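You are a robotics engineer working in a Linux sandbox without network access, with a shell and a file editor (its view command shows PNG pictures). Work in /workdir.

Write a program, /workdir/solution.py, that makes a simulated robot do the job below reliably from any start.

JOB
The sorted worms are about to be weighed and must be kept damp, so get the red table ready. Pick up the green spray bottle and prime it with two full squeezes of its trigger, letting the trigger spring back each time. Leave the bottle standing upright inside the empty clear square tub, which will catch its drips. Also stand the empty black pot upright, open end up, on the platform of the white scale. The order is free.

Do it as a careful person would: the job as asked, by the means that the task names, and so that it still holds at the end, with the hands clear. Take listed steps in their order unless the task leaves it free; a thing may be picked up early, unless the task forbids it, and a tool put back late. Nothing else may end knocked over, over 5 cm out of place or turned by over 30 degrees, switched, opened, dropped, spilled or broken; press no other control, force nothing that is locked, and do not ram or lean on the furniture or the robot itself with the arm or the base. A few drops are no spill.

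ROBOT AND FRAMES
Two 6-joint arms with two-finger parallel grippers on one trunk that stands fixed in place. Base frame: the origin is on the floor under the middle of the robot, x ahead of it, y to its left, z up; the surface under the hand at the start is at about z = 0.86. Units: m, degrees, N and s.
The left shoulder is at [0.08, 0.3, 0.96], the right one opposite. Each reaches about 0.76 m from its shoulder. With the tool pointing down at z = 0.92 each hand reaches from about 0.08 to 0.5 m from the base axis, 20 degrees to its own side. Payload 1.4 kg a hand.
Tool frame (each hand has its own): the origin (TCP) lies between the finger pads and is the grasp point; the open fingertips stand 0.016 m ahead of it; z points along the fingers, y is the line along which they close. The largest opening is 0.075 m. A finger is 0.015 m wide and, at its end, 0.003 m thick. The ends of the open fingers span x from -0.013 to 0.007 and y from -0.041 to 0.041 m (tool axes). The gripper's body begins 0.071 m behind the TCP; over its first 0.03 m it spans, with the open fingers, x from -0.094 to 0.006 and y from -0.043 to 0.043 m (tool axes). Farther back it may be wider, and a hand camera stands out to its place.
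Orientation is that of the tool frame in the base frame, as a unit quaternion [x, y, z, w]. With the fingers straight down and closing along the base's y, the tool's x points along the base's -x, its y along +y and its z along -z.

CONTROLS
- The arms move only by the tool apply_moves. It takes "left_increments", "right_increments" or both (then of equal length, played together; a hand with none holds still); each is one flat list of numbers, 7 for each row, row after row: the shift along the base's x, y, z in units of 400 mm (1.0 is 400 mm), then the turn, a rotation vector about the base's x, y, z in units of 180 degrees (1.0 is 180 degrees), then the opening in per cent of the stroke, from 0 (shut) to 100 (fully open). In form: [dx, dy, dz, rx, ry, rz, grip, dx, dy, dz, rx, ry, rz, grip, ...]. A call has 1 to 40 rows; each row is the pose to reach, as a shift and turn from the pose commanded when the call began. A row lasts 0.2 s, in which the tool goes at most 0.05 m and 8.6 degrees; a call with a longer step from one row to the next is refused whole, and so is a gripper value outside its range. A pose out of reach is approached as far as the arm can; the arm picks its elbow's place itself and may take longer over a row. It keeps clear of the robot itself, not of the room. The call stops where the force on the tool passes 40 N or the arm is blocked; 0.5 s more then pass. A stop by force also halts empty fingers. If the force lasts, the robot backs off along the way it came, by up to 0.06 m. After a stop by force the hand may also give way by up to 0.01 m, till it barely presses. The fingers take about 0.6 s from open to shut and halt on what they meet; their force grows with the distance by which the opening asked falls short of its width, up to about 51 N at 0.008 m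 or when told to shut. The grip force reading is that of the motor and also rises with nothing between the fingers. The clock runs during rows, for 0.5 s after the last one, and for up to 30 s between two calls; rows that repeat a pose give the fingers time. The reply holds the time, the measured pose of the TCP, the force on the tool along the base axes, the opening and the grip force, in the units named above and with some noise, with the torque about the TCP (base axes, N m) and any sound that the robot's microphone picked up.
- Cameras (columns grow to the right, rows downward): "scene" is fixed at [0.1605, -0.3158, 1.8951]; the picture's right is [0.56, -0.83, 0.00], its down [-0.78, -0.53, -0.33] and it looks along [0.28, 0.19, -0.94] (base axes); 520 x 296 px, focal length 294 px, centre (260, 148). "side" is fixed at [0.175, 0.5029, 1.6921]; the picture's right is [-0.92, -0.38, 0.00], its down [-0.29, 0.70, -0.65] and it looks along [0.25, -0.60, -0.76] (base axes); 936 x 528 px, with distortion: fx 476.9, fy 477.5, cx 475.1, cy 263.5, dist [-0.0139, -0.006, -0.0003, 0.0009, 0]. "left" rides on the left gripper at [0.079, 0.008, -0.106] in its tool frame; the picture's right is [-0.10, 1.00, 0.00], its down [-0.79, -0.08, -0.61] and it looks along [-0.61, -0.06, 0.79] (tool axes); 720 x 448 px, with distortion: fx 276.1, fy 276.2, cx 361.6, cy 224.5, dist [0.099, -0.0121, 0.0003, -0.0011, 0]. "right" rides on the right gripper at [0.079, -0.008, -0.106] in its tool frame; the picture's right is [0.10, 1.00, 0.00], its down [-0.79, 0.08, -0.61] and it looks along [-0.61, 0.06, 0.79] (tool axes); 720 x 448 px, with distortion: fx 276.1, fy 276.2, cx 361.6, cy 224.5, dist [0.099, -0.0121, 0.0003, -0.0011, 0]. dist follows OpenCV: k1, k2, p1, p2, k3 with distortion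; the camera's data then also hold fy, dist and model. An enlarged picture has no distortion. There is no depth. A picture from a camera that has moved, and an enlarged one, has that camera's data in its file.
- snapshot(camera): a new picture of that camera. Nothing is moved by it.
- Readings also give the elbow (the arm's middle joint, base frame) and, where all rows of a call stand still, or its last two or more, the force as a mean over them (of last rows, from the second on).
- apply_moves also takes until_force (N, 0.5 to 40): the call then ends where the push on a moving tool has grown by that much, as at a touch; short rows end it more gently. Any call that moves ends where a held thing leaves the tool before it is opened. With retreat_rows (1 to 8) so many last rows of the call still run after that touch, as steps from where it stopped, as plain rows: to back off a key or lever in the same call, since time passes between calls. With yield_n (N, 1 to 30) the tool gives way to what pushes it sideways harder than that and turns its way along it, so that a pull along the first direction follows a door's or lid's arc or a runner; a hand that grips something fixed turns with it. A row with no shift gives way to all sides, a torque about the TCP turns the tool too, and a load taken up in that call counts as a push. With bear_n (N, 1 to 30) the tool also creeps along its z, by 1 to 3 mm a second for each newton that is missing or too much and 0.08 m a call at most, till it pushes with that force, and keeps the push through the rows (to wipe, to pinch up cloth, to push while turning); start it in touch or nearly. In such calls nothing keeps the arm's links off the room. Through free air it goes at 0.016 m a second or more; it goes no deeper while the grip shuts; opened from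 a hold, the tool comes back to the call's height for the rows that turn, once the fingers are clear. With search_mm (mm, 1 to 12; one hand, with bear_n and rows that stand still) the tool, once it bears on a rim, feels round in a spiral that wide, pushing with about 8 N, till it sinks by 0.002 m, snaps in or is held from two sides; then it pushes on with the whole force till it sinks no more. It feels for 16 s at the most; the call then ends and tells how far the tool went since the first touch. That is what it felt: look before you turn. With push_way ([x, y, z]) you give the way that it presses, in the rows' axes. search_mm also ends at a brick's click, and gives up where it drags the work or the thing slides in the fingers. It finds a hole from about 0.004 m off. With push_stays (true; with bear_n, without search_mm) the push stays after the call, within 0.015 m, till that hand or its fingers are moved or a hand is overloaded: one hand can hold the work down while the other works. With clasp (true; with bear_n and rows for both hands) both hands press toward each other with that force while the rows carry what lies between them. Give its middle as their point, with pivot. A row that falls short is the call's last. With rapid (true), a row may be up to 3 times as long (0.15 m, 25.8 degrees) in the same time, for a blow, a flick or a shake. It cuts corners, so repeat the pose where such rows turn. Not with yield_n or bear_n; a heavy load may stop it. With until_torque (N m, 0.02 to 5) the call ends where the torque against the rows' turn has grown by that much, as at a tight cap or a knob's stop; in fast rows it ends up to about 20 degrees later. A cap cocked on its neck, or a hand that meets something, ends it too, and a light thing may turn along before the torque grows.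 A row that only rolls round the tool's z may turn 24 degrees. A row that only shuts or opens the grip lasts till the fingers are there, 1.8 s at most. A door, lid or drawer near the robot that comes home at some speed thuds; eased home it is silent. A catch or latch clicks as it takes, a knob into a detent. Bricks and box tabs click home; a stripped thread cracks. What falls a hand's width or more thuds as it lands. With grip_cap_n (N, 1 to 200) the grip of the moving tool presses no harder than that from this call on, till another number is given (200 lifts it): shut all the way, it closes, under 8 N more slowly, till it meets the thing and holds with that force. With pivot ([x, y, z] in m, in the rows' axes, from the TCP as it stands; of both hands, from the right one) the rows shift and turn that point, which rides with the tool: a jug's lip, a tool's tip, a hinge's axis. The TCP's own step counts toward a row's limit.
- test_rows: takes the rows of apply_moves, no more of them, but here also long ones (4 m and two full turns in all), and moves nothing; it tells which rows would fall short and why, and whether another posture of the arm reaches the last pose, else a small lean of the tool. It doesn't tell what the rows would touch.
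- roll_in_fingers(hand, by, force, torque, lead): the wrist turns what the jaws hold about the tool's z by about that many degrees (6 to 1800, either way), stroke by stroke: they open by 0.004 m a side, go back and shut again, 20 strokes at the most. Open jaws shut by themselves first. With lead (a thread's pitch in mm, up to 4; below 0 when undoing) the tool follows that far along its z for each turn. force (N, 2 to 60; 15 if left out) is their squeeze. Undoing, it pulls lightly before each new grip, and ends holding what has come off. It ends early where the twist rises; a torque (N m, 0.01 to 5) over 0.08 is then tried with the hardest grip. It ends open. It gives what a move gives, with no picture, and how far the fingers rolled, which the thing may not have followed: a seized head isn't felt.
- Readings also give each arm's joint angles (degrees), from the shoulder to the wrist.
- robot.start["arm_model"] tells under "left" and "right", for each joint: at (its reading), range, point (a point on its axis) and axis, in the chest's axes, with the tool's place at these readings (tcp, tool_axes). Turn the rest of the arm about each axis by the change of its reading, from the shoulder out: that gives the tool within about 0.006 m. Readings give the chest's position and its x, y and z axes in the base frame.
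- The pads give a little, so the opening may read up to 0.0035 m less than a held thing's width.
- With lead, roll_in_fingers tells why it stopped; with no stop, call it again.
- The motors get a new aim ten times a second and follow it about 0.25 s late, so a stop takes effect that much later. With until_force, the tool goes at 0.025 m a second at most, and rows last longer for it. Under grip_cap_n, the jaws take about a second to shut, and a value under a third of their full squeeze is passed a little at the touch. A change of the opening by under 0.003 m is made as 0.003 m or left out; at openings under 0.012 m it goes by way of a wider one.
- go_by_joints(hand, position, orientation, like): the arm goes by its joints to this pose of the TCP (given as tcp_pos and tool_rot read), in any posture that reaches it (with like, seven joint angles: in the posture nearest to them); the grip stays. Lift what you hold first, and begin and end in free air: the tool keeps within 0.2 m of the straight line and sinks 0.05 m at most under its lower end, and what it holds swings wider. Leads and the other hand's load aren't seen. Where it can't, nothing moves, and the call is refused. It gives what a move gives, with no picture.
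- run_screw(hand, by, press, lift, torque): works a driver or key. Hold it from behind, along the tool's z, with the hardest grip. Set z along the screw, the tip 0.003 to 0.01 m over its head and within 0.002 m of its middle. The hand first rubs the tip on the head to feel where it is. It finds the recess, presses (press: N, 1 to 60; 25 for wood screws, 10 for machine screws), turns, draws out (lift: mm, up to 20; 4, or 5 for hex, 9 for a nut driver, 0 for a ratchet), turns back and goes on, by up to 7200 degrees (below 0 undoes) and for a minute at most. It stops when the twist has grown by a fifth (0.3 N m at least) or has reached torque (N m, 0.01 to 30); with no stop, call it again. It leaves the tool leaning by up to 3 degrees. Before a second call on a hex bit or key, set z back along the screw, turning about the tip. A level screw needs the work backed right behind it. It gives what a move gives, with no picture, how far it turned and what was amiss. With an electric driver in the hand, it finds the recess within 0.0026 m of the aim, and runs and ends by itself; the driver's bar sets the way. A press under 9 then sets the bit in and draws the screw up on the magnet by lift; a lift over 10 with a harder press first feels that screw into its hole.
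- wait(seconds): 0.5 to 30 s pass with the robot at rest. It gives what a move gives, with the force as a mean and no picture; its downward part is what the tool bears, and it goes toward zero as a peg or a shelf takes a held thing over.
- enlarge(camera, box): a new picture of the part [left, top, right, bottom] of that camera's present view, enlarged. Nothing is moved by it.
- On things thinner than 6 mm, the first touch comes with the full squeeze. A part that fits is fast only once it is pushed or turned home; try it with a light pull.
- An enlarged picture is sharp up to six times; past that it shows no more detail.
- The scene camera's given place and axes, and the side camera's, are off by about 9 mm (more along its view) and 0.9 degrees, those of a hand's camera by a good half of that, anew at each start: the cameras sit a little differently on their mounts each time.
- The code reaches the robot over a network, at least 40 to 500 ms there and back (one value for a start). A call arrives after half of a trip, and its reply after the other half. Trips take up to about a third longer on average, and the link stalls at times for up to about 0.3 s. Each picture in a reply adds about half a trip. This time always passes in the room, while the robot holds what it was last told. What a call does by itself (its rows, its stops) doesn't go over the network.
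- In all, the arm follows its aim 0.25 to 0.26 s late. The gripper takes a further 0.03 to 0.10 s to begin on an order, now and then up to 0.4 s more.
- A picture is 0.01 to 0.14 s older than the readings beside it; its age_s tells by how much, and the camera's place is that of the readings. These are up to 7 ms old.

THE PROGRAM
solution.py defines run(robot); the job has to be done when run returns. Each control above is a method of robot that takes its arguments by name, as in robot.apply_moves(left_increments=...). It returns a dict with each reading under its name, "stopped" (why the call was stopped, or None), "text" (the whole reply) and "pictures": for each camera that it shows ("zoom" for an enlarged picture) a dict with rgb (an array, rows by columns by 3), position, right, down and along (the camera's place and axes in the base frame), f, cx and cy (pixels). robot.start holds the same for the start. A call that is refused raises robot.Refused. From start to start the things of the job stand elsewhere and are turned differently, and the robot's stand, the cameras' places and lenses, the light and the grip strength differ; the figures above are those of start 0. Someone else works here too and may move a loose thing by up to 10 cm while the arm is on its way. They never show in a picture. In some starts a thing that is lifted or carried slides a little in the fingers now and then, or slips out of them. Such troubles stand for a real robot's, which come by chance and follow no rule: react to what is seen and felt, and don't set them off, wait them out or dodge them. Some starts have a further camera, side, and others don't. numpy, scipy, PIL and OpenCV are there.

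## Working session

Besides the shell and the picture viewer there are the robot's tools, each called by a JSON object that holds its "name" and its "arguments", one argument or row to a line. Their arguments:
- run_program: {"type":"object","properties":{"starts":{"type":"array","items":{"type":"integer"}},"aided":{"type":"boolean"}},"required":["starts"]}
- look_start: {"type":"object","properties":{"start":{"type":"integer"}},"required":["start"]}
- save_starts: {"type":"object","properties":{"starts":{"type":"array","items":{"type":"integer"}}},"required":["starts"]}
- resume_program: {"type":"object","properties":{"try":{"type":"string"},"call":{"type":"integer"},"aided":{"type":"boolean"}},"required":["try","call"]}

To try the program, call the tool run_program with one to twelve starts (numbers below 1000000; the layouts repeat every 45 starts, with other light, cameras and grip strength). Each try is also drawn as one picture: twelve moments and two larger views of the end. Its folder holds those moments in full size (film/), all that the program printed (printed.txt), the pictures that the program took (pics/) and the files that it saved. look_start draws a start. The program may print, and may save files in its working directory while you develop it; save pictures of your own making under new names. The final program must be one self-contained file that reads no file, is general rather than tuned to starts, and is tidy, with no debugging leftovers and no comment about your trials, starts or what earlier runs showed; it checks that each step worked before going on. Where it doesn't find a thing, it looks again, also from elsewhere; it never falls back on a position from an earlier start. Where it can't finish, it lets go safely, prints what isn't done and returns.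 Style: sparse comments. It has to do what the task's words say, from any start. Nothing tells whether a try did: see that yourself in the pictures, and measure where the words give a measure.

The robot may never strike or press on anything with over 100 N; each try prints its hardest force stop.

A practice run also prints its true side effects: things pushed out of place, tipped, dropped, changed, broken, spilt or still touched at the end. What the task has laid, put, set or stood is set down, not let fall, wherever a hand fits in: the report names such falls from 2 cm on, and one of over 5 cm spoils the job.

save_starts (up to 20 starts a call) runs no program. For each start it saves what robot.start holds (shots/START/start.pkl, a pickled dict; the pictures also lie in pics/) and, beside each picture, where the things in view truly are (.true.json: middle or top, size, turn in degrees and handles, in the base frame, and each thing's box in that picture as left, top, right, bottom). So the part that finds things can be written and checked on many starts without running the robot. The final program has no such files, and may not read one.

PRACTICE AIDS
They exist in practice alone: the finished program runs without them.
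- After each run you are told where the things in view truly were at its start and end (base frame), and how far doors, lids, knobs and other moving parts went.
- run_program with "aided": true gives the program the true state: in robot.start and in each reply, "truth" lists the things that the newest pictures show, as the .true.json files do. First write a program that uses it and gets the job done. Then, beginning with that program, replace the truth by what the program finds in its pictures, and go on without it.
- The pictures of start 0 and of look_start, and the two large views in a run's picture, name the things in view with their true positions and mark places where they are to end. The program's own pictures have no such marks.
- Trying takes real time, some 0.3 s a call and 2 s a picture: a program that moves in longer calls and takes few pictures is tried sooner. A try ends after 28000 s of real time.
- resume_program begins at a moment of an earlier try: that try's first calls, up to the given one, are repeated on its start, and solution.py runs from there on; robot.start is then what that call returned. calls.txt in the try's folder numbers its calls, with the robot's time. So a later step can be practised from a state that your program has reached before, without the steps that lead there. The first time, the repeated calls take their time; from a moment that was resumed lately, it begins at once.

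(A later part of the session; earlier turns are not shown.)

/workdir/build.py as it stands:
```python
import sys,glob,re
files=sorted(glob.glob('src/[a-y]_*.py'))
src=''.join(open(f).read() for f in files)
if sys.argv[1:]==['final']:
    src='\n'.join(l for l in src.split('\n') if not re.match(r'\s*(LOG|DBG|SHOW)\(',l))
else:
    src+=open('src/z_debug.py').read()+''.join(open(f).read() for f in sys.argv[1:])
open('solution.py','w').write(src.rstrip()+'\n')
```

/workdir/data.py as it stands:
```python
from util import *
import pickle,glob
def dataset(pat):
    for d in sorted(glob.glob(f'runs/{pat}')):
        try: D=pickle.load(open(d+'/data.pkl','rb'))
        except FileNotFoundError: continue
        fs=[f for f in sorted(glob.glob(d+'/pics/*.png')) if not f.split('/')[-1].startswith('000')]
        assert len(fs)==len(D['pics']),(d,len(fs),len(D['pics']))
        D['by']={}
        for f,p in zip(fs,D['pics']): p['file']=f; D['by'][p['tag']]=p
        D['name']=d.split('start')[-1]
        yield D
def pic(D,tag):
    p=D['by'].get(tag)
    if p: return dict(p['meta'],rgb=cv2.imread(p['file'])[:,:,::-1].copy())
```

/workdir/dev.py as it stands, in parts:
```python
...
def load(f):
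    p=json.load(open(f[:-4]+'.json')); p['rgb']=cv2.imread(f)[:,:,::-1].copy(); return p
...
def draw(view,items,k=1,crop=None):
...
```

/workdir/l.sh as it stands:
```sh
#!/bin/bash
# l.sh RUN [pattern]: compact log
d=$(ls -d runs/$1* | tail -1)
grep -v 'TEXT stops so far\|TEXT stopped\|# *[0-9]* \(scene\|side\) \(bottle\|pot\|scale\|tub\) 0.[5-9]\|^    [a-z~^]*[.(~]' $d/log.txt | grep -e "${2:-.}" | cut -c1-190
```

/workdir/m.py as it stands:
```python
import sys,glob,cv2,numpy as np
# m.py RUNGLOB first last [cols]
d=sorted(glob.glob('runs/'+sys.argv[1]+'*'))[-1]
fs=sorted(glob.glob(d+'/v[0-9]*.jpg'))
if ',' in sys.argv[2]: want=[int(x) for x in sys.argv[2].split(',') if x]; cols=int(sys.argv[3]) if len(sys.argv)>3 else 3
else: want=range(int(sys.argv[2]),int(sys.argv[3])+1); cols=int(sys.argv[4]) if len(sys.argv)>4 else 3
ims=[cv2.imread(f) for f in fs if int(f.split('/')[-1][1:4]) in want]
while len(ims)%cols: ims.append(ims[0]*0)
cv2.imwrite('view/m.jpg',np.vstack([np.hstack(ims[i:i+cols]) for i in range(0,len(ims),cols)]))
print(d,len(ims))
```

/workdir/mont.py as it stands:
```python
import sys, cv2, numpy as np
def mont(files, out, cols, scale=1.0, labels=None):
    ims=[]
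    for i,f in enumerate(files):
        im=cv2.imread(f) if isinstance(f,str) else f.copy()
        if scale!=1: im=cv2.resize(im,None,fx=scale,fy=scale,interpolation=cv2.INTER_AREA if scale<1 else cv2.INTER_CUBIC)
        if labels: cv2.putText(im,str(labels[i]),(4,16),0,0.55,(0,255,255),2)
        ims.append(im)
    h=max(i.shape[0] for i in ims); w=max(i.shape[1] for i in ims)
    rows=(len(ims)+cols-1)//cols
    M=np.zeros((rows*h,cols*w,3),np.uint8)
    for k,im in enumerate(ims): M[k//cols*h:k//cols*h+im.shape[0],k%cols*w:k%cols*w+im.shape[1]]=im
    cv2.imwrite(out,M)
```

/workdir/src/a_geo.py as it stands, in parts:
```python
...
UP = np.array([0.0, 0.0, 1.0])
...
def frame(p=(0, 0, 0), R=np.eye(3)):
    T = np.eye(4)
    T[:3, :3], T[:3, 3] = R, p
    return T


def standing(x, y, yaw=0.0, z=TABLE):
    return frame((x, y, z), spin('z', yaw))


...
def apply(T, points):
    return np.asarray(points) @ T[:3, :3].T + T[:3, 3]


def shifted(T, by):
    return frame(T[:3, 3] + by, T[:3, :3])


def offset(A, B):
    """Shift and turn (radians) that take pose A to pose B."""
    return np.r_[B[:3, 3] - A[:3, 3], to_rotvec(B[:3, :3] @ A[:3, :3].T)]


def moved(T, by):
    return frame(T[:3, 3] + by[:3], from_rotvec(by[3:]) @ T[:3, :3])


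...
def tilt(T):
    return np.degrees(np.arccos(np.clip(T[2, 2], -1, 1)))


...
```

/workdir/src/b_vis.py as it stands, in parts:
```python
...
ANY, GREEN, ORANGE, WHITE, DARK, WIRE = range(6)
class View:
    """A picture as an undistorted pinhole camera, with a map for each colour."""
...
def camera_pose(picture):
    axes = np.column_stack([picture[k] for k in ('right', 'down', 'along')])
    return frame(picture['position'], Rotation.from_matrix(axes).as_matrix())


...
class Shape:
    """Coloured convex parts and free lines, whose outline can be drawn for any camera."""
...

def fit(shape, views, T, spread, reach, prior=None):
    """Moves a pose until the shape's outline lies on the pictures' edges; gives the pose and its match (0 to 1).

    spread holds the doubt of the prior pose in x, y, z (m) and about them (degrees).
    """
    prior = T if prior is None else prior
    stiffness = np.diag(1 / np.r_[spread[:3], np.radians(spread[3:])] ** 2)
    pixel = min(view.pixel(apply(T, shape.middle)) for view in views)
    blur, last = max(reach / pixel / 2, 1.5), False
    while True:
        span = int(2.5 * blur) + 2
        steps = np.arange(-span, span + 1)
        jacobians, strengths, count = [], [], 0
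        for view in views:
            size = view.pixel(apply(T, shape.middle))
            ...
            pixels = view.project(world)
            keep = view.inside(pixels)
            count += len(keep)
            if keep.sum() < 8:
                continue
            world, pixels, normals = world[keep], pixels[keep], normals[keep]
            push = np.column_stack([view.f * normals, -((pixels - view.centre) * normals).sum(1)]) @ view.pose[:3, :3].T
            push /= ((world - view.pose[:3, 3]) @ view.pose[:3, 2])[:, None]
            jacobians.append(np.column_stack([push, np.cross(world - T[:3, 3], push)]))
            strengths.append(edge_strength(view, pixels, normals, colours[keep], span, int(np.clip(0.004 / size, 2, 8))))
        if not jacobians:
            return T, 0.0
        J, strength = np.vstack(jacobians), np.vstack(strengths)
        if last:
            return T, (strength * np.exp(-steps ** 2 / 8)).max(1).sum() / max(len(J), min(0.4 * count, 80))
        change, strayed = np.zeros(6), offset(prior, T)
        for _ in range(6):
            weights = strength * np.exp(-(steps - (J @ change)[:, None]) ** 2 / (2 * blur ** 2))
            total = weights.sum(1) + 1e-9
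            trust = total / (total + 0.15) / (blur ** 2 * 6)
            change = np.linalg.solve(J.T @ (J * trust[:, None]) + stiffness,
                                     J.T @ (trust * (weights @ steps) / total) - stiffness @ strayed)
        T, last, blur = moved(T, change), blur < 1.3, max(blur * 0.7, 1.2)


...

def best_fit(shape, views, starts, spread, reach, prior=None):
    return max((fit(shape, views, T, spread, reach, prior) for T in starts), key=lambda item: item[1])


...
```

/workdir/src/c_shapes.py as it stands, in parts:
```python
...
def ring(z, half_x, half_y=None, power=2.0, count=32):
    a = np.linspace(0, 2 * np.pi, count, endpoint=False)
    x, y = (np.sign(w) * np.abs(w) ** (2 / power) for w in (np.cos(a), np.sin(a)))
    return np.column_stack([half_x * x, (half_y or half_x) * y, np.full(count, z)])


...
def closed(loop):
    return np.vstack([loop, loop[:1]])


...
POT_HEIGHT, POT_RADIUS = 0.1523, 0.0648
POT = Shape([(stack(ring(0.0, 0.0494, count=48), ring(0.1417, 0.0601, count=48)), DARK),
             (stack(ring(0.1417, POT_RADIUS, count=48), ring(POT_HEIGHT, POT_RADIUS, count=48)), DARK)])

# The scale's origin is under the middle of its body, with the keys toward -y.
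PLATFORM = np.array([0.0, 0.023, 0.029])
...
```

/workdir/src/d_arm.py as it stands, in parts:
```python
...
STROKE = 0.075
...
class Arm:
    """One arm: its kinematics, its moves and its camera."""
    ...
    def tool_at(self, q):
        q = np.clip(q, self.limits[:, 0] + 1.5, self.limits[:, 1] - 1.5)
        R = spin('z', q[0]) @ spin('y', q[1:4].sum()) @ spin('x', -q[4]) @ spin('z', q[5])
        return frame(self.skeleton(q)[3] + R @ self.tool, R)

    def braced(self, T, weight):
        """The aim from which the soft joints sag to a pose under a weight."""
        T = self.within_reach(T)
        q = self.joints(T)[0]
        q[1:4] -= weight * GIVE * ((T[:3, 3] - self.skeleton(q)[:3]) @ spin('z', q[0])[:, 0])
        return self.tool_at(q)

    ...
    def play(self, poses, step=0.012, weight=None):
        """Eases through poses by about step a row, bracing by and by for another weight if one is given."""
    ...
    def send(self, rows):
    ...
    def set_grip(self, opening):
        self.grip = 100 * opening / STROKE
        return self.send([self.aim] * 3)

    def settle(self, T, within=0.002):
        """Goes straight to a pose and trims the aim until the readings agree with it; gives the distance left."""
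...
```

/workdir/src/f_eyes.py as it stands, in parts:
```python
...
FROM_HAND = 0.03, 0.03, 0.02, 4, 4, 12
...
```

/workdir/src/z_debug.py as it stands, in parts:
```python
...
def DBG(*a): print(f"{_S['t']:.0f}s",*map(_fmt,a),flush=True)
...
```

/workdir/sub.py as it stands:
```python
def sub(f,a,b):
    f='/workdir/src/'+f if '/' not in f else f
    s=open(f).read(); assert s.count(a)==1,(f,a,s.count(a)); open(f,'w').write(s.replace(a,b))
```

```bash
cd /workdir && ./l.sh 023 | head -120
```

```text
    truth water [0.74, -0.225, 0.972] 173.0 0 [0.86, 1.085]
    truth black [0.448, 0.197, 0.936] -10.0 0 [0.86, 1.013]
17s calibrate left 0.9273 [  3.7  -1.3 -11.8]
25s calibrate right 0.9442 [ 0.2  2.6 -2.1]
25s observe {bottle:(0.735,-0.226,0.860 y-7 t0) pot:(0.450,0.197,0.860 y-4 t0) scale:(0.695,0.036,0.860 y67 t0) tub:(0.457,-0.410,0.860 y59 t0)} {bottle:2 pot:2 scale:2 tub:2}
   #9 track bottle 0.62 (0.741,-0.213,0.872 y-7 t4) d[ 5.6 12.5 11.9]
36s take bottle right z0.205 a0 p15
   #10 track bottle 0.57 (0.747,-0.219,0.872 y-7 t5) d[ 6.3 -5.4 -0.1]
   #11 track bottle 0.49 (0.746,-0.219,0.870 y-7 t5) d[-0.5 -0.2 -1.3]
43s grasp error [ 1.6 -3.7 -0.5] [ 0.7  0.9 -0.2]
   #12 track bottle 0.51 (0.748,-0.219,0.870 y-7 t6) d[ 1.6 -0.1 -0.3]
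44s grasp error [-1.   0.2 -0.6] [ 0.5 -0.4  0.2]
46s shut 0.0238
    truth water [0.74, -0.226, 0.972] 173.0 0 [0.86, 1.085]
   #13 track bottle 0.46 (0.747,-0.219,0.870 y-7 t6) d[-1.4 -0.1 -0.4]
46s load 0.0238 [-1.4 -0.1 -0.4] [ 0.4  0.5 -0.4]
  STOPPED stopped in row 14 (right hand): the arm was blocked; the commanded pose is now the measured one
Setback: stopped in row 14 (right hand): the arm was blocked; the commanded pose is now the measured one
  STOPPED stopped in row 13 (right hand): the arm was blocked; the commanded pose is now the measured one
Setback: stopped in row 13 (right hand): the arm was blocked; the commanded pose is now the measured one
    truth water [0.615, -0.234, 1.005] 180.0 1 [0.892, 1.118]
   #14 track bottle 0.49 (0.623,-0.226,0.906 y0 t7) d[-0.3  0.6 -2.9]
59s load 0.0238 [-0.3  0.6 -2.9] [0.1 0.1 0.2]
70s lower -6 [-2.4  0.7 -0.5] [-0.  -0.3  0.1] [ 0.1 -0.5  4. ]
71s lower -14 [-2.1  0.4 -0.9] [-0.  -1.3  0.1] [-0.3 -0.8  4.8]
73s lower -22 [-1.8 -0.2 -1.7] [ 0.  -2.4  0. ] [-1.8 -0.4  6.6]
76s let go [-0.2  0.4  1.4]
84s observe {bottle:(0.605,-0.239,0.860 y-1 t0) pot:(0.450,0.197,0.860 y3 t0) scale:(0.695,0.036,0.860 y67 t0) tub:(0.457,-0.410,0.860 y59 t0)} {bottle:2 pot:2 scale:2 tub:2}
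    truth water [0.611, -0.237, 0.972] 179.0 0 [0.86, 1.085]
   #23 track bottle 0.65 (0.607,-0.226,0.871 y1 t3) d[ 2.4 13.3 11.6]
93s take bottle right z0.205 a0 p15
   #24 track bottle 0.63 (0.617,-0.230,0.872 y-1 t5) d[ 9.4 -4.1  0.1]
   #25 track bottle 0.51 (0.617,-0.230,0.869 y-0 t6) d[ 0.1 -0.3 -2.1]
101s grasp error [-2.  -2.7 -3.5] [ 0.3 -0.   0.7]
   #26 track bottle 0.51 (0.614,-0.228,0.870 y0 t5) d[-2.9  2.1  0.5]
108s grasp error [0.6 1.4 1.5] [0.1 1.  0.4]
110s shut 0.0238
    truth water [0.611, -0.239, 0.973] 179.0 1 [0.86, 1.085]
   #27 track bottle 0.47 (0.613,-0.228,0.870 y-1 t6) d[-1.   0.4 -1. ]
110s load 0.0238 [-1.   0.4 -1. ] [ 1.   0.2 -0.9]
115s lift 6 [ 0.9 -0.8  2. ] [ 0.2 -0.7 -0. ] 0.0238
    truth water [0.612, -0.238, 1.007] 179.0 1 [0.894, 1.12]
   #28 track bottle 0.50 (0.618,-0.227,0.908 y-0 t7) d[1.6 0.2 0.4]
115s load 0.0238 [1.6 0.2 0.4] [ 0.1 -0.5  0.1]
    truth water [0.589, -0.235, 1.016] -132.0 1 [0.903, 1.129]
   #29 track bottle 0.47 (0.580,-0.237,0.912 y50 t2) d[-2.7 -8.7 -2.4]
122s load 0.0238 [-2.7 -8.7 -2.4] [-2.3  0.3  0.9]
    truth water [0.594, -0.228, 1.016] -133.0 3 [0.901, 1.13]
   #30 track bottle 0.62 (0.578,-0.237,0.935 y48 t4) d[-5.8  6.  33.3]
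    truth water [0.594, -0.228, 1.015] -133.0 3 [0.901, 1.13]
   #31 track bottle 0.55 (0.579,-0.239,0.933 y48 t3) d[ 1.7 -1.3 -1.5]
   #32 track bottle 0.48 (0.583,-0.237,0.930 y47 t4) d[ 3.4  1.7 -2.8]
140s grasp error [ 2.6  2.6 -3.3] [-0.2 -0.1 -1.3]
   #33 track bottle 0.44 (0.582,-0.238,0.931 y46 t4) d[-0.6 -0.7  1.2]
146s grasp error [-1.3 -0.  -0.7] [-0.  -0.  -0.4]
  TEXT heard: click
148s squeezed 0.0498 True
    truth water [0.594, -0.227, 1.016] -133.0 3 [0.901, 1.131]
   #34 track bottle 0.44 (0.582,-0.238,0.933 y46 t4) d[ 0.  -0.2  1.4]
151s grasp error [-2.4 -1.2  2. ] [ 0.5 -0.8 -0.4]
  TEXT heard: click
153s squeezed 0.0473 True
155s let go [ 3.5  2.  -4. ]
    truth water [0.594, -0.226, 1.016] -133.0 3 [0.902, 1.131]
   #35 track bottle 0.47 (0.586,-0.222,0.913 y49 t5) d[0.7 1.7 0.6]
166s load 0.0238 [0.7 1.7 0.6] [ 0.4 -0.  -0.3]
    truth water [0.47, -0.406, 1.096] -162.0 3 [0.981, 1.211]
   #36 track bottle 0.55 (0.465,-0.404,0.993 y20 t3) d[-3.6 -1.9  1.6]
172s load 0.0238 [-3.6 -1.9  1.6] [-1.   1.7  0.6]
   #37 scene align bottle 0.73 (0.474,-0.404,0.977 y17 t4) d[ 8.3 19.8  4.8]
174s align scene bottle 0.7342 [-13.5  -6.5   0. ]
   #39 side align bottle 0.26 (0.473,-0.398,0.971 y25 t4) d[ 6.6 11.4 -1. ]
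174s observe {bottle:(0.459,-0.416,0.972 y19 t1) pot:(0.450,0.197,0.860 y3 t0) scale:(0.695,0.036,0.860 y67 t0) tub:(0.445,-0.420,0.860 y59 t0)} {tub:2}
188s lower -6 [-0.6  0.5 -0.7] [-0.8 -1.5  0.2] [-1.   0.3  6. ]
190s lower -14 [ 0.1  1.8 -1. ] [-0.7 -2.1  0.5] [-1.7  0.9  6.4]
191s lower -22 [ 0.1  3.1 -1.9] [-1.  -3.4  1.2] [-2.4  0.2  8.5]
195s let go [-1.1  1.   1.3]
201s observe {bottle:(0.455,-0.420,0.864 y19 t0) pot:(0.438,0.189,0.860 y-5 t0) scale:(0.683,0.027,0.861 y67 t0) tub:(0.446,-0.420,0.860 y59 t0)} {bottle:2 pot:2 scale:2 tub:2}
    truth water [0.473, -0.403, 0.976] -161.0 0 [0.864, 1.089]
   #49 track pot 0.63 (0.449,0.180,0.879 y-2 t3) d[10.8 -8.5 19.8]
212s take pot left z0.144 a0 p22
   #50 track pot 0.52 (0.483,0.187,0.879 y-2 t2) d[33.9  6.3 -0.9]
   #51 track pot 0.53 (0.506,0.193,0.878 y-2 t2) d[22.8  5.9 -0.7]
   #52 track pot 0.54 (0.517,0.191,0.878 y-2 t2) d[10.6 -1.6  0. ]
    truth black [0.449, 0.197, 0.937] -10.0 1 [0.86, 1.014]
   #53 track pot 0.10 (0.534,0.188,0.887 y1 t2) d[17.1 -3.5  8.6]
Setback: the left camera does not see the pot where it was
228s let go [ 4.5 -1.9  8.1]
236s observe {bottle:(0.455,-0.420,0.864 y19 t0) pot:(0.413,0.200,0.860 y-4 t0) scale:(0.683,0.027,0.860 y67 t0) tub:(0.446,-0.420,0.860 y59 t0)} {bottle:2 pot:2 scale:2 tub:2}
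    truth black [0.422, 0.209, 0.936] -10.0 0 [0.86, 1.013]
   #62 track pot 0.63 (0.422,0.191,0.878 y-2 t3) d[ 9.1 -9.  18.6]
246s take pot left z0.144 a0 p22
   #63 track pot 0.51 (0.433,0.198,0.877 y-2 t3) d[10.5  7.  -0.8]
   #64 track pot 0.42 (0.424,0.201,0.877 y-3 t3) d[-8.4  2.9 -0.3]
254s grasp error [-11.    2.6   0.5] [ 0.6 -0.3 -0.9]
   #65 track pot 0.52 (0.422,0.198,0.877 y-3 t3) d[-2.3 -2.8  0. ]
257s grasp error [-1.4 -2.7 -0.5] [ 0.   0.4 -0. ]
259s shut 0.0112
    truth black [0.422, 0.209, 0.937] -10.0 0 [0.86, 1.014]
   #66 track pot 0.48 (0.423,0.198,0.877 y-3 t4) d[ 1.1 -1.9 -0.6]
259s load 0.0112 [ 1.1 -1.9 -0.6] [-0.9 -0.6 -0.2]
263s lift 1 [ 0.2 -0.2 -2.8] [ 0.4  0.1 -0.2] 0.0087
    truth black [0.436, 0.196, 0.957] -16.0 12 [0.863, 1.052]
   #67 track pot 0.42 (0.455,0.175,0.907 y-5 t13) d[ 32.7 -22.2  -1.2]
263s load 0.0087 [ 32.7 -22.2  -1.2] [-7.7 -5.5 -2.2]
    truth black [0.652, 0.044, 0.997] -42.0 5 [0.914, 1.079]
   #68 track pot 0.54 (0.657,0.028,0.945 y-31 t5) d[-9.  -0.1 -3.4]
268s load 0.0087 [-9.  -0.1 -3.4] [-2.3  1.  -1.1]
   #69 scene align pot 0.76 (0.662,0.043,0.925 y-31 t3) d[-1.3 -5.3 -1.6]
269s align scene pot 0.757 [ 1.6 -9.2  0. ]
   #71 side align pot 0.52 (0.654,0.040,0.928 y-31 t3) d[-2.8 -2.   1.3]
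269s align side pot 0.516 [ 8.8 -6.   0. ]
269s observe {bottle:(0.455,-0.420,0.864 y19 t0) pot:(0.663,0.035,0.927 y-31 t1) scale:(0.698,0.025,0.860 y67 t0) tub:(0.446,-0.420,0.860 y59 t0)} {scale:2}
282s lower -6 [ 3.1 -0.5 10.8] [-0.5 -2.5 -0.3] [ 7.4 -3.5  3.3]
284s let go [-0.7  0.7  2.5]
293s observe {bottle:(0.470,-0.422,0.864 y20 t0) pot:(0.684,0.026,0.889 y-1 t0) scale:(0.698,0.026,0.861 y67 t0) tub:(0.461,-0.421,0.860 y59 t0)} {bottle:2 pot:2 scale:2 tub:2}
The job is done.
```

```bash
cd /workdir && grep -n "^[0-9]* 4[56]\.[0-9] s" runs/023*/calls.txt; cat > x1.py <<'EOF'
def _run(robot):
    import pickle
    class R: start=pickle.load(open('/workdir/shots/12/start.pkl','rb'))
    arm=Arm(R,'right'); arm.robot=robot
    M=pickle.load(open('/workdir/runs/023_start12/moves.pkl','rb'))
    m=[m for m in M if 45<m['t']<47][-1]
    arm.aim=arm.tool_at(m['aim']); arm.goal=start=m['goal']; arm.trim=m['trim']; arm.grip=0
    def go(h0,h1,w0,w1,n,tag):
        rows=[arm.braced(moved(shifted(start,(h0+(h1-h0)*(k+1)/n)*UP),m['trim']),w0+(w1-w0)*(k+1)/n) for k in range(n)]
        arm.weight=0.
        try:
            arm.send(rows); s=''
        except Setback as e: s=str(e)[:70]
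        o=offset(arm.pose,rows[-1])
        DBG(tag,n,w1,s,f'|d| {norm(o[:3])*1000:.0f}','from start',offset(start,arm.pose)[:3]*1000,arm.opening)
        arm.weight=0. if s else w1
        if not s: arm.goal=shifted(start,h1*UP)
        return s
    def reset():
        arm.play([start],weight=0.); arm.set_grip(STROKE); arm.settle(start); arm.set_grip(0)
    for n in (12,12,6,24,40,3):
        go(0,.02,0,6,n,'up'); reset()
    for rep in range(2):
        go(0,.01,0,3,5,'pre')
        for w in np.arange(3,6.5,.25):
            if go(.01,.01,w,w+.25,1+2*rep,'steps'): break
        reset()
EOF
python3 build.py x1.py
```

```text
27:27 46.0 s apply_moves
28:28 46.1 s snapshot
```

{"name": "resume_program", "arguments": {
  "try": "023_start12",
  "call": 28
}}

```text
start 12: the program ran to its end; ended at 62 s after 8 calls; force stops 0; side effects: none; picture: runs/024_start12/film.png
truly, at the start (base frame, m): water mister middle [0.74, -0.225, 0.972], turned 173.0 degrees; water mister trigger middle [0.771, -0.229, 1.04], turned to -0.0 degrees (shut 0.0, open 20.0); weigh tub top [0.455, -0.407, 0.864], turned -31.0 degrees; black pot middle [0.448, 0.197, 0.936], turned -10.0 degrees; scale platform top [0.671, 0.046, 0.889], turned 67.0 degrees; clear weighing tub middle [0.455, -0.407, 0.899], turned -31.0 degrees; scale power key middle [0.724, -0.065, 0.882], slid to -0.0 (shut 0.0, open 0.002); scale middle [0.693, 0.036, 0.875], turned 67.0 degrees
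truly, at the end (base frame, m): water mister middle [0.743, -0.223, 0.972], turned 173.0 degrees; water mister trigger middle [0.774, -0.227, 1.04], turned to -0.0 degrees (shut 0.0, open 20.0); weigh tub top [0.455, -0.407, 0.864], turned -31.0 degrees; black pot middle [0.448, 0.197, 0.936], turned -10.0 degrees; scale platform top [0.671, 0.046, 0.889], turned 67.0 degrees; big lamp cord middle [0.914, -0.311, 1.347]; scale power key middle [0.724, -0.065, 0.882], slid to -0.0 (shut 0.0, open 0.002); small lamp middle [0.738, -0.402, 1.449], turned to 0.0 degrees (shut -30.0, open 30.0); scale middle [0.693, 0.036, 0.875], turned 67.0 degrees; sponge middle [0.95, -0.01, 0.876]; tare key middle [0.787, 0.084, 0.882], slid to -0.0 (shut 0.0, open 0.002); clear weighing tub middle [0.455, -0.407, 0.899], turned -31.0 degrees; small lamp knob middle [0.704, -0.384, 1.532], turned to 90.0 degrees (shut 0.0, open 90.0)
truly, parts that move: water mister trigger turns from 0 (shut) to 20 (open) degrees: -0 at the start, -0 to -0 on the way, -0 at the end; scale power key slides from 0 (shut) to 2 (open) mm: -0 at the start, -0 to -0 on the way, -0 at the end; tare key slides from 0 (shut) to 2 (open) mm: -0 at the start, -0 to -0 on the way, -0 at the end; small lamp turns from -30 (shut) to 30 (open) degrees: 0 at the start, 0 to 0 on the way, 0 at the end; small lamp knob turns from 0 (shut) to 90 (open) degrees: 90 at the start, 90 to 90 on the way, 90 at the end
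<run_path>.Setback: stopped in row 1 (right hand): the held thing left the tool; the commanded pose is now the measured one
```

```bash
cd /workdir && ./l.sh 024 | grep -v STOPPED
```

```text
49s up 12 6  |d| 71 from start [ 0.9  0.6 22.5] 0.0238
60s up 12 6  |d| 66 from start [ 3.4  0.6 27.3] 0.0255
Traceback (most recent call last):
  File "solution.py", line 1255, in run
    try: _run(robot)
         ~~~~^^^^^^^
  File "solution.py", line 1279, in _run
  File "solution.py", line 1277, in reset
  File "solution.py", line 523, in play
  File "solution.py", line 535, in send
    raise Setback(reply['stopped'])
<run_path>.Setback: stopped in row 1 (right hand): the held thing left the tool; the commanded pose is now the measured one
```

```bash
cd /workdir && python3 m.py 023 49,50,51,52,53,63,64,66,67,68,69,71 3
```

```text
runs/023_start12 12
```

View /workdir/view/m.jpg

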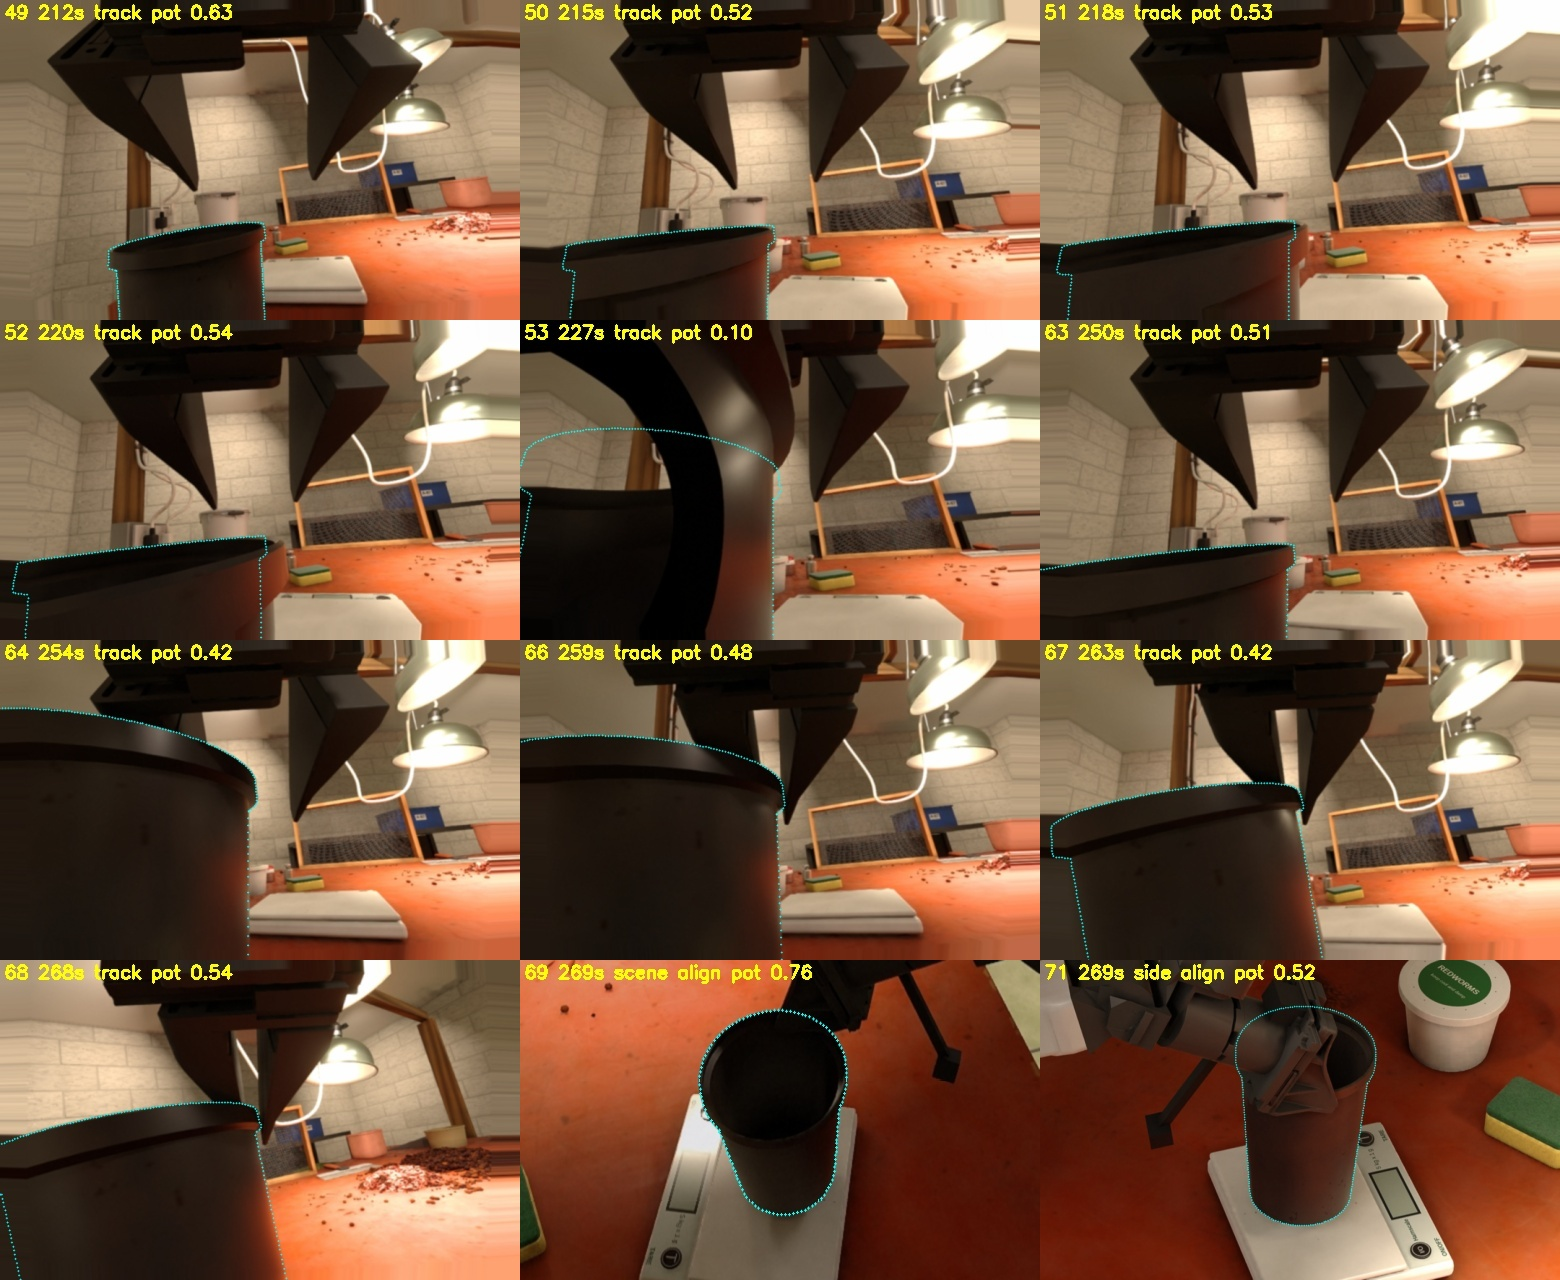

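```bash
cd /workdir && python3 - <<'EOF'
from sub import sub
sub('b_vis.py','''def fit(shape, views, T, spread, reach, prior=None):
    """Moves a pose until the shape's outline lies on the pictures' edges; gives the pose and its match (0 to 1).

    spread holds the doubt of the prior pose in x, y, z (m) and about them (degrees).
    """
    prior = T if prior is None else prior
''','''def fit(shape, views, T, spread, reach, prior=None, pivot=(0, 0, 0)):
    """Moves a pose until the shape's outline lies on the pictures' edges; gives the pose and its match (0 to 1).

    spread holds the doubt of the prior pose at the shape's pivot, in x, y, z (m) and about them (degrees).
    """
    prior, pivot = T if prior is None else prior, frame(pivot)
''')
sub('b_vis.py',"np.cross(world - T[:3, 3], push)","np.cross(world - (T @ pivot)[:3, 3], push)")
sub('b_vis.py',"""        if last:
            return T, (strength * np.exp(-steps ** 2 / 8)).max(1).sum() / max(len(J), min(0.4 * count, 80))
        change, strayed = np.zeros(6), offset(prior, T)
""","""        change, strayed = np.zeros(6), offset(prior @ pivot, T @ pivot)
        if last:
            match = (strength * np.exp(-steps ** 2 / 8)).max(1).sum() / max(len(J), min(0.4 * count, 80))
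            return T, match - 0.003 * strayed @ stiffness @ strayed
""")
sub('b_vis.py',"T, last, blur = moved(T, change), blur","T, last, blur = moved(T @ pivot, change) @ inv(pivot), blur")
sub('b_vis.py',"""def best_fit(shape, views, starts, spread, reach, prior=None):
    return max((fit(shape, views, T, spread, reach, prior) for""","""def best_fit(shape, views, starts, *how):
    return max((fit(shape, views, T, *how) for""")
sub('c_shapes.py',"""POT_RADIUS, count=48)), DARK)])
""","""POT_RADIUS, count=48)), DARK)])
POT_CLOSE = Shape(POT.parts, [(closed(ring(z, POT_RADIUS, count=48)), ANY) for z in (0.1417, POT_HEIGHT)])
""")
EOF
cat > t1.py <<'EOF'
from dev import *
d='runs/023_start12/pics/'
fs=[f for f in sorted(glob.glob(d+'*_left.png'))][-12:]
print([f[-12:-9] for f in fs])
ims=[]
truth=[(.449,.180,.879)]*5+[(.422,.195,.878)]*5
T=None
for i,f in enumerate(fs):
    p=load(f); v=View(p,camera_pose(p)@inv(frame(np.array([3.7,-1.3,-11.8])/1000)))
    if i in(0,5): E=standing(*truth[i][:2],0,truth[i][2]); sp=FROM_HAND
    elif i>=10: E=v.pose@rel; sp=(.003,.003,.003,6,6,6)
    else: E=T; sp=(.004,.004,.004,1.5,1.5,3)
    piv=(0,0,.15) if i<10 else (0,-.06,.145)
    T0,m0=fit(POT,[v],E,sp,.008,E,piv)
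    T,m=fit(POT_CLOSE,[v],E,sp,.008,E,piv)
    rel=inv(v.pose)@T
    print(i,apply(T0,[0,0,.15]),round(tilt(T0),1),round(m0,2),apply(T,[0,0,.15]),round(tilt(T),1),round(m,2))
    v.rgb=255*(v.rgb/255)**.5
    ims.append(cv2.resize(draw(v,[(POT_CLOSE,T)])[::-1,::-1],(520,320),interpolation=cv2.INTER_AREA))
cv2.imwrite('view/m.jpg',np.vstack([np.hstack([ims[j] for j in r]) for r in((0,1,3),(7,9,10))]))
EOF
python3 t1.py
```

```text
['162', '164', '167', '169', '177', '193', '196', '200', '204', '206', '209', '212']
0 [0.4428 0.1851 1.0284] 3.2 0.62 [0.4423 0.1848 1.0286] 3.0 0.66
1 [0.4427 0.1898 1.0271] 2.9 0.44 [0.4444 0.1898 1.0268] 3.3 0.76
2 [0.4444 0.1908 1.0259] 3.0 0.32 [0.4455 0.191  1.0256] 3.4 0.72
3 [0.4454 0.1926 1.0249] 3.3 0.25 [0.4451 0.1925 1.0249] 3.6 0.53
4 [0.4441 0.1935 1.0236] 3.2 0.11 [0.4435 0.1936 1.0235] 3.0 0.28
5 [0.4163 0.1958 1.0274] 3.1 0.62 [0.4161 0.1957 1.0277] 3.0 0.68
6 [0.4164 0.2006 1.0269] 2.9 0.44 [0.4183 0.2007 1.0267] 3.3 0.78
7 [0.4168 0.2027 1.0262] 2.8 0.42 [0.4211 0.2022 1.0274] 0.6 0.65
8 [0.4175 0.2001 1.0267] 1.4 0.47 [0.4201 0.1997 1.0273] 0.4 0.64
9 [0.4175 0.2006 1.027 ] 1.7 0.42 [0.42   0.2002 1.028 ] 0.7 0.58
10 [0.4229 0.198  1.0575] 3.3 0.07 [0.4224 0.2007 1.0541] 8.7 0.2
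11 [0.6505 0.0432 1.0973] 7.6 0.12 [0.6525 0.0421 1.0969] 10.3 0.23
```

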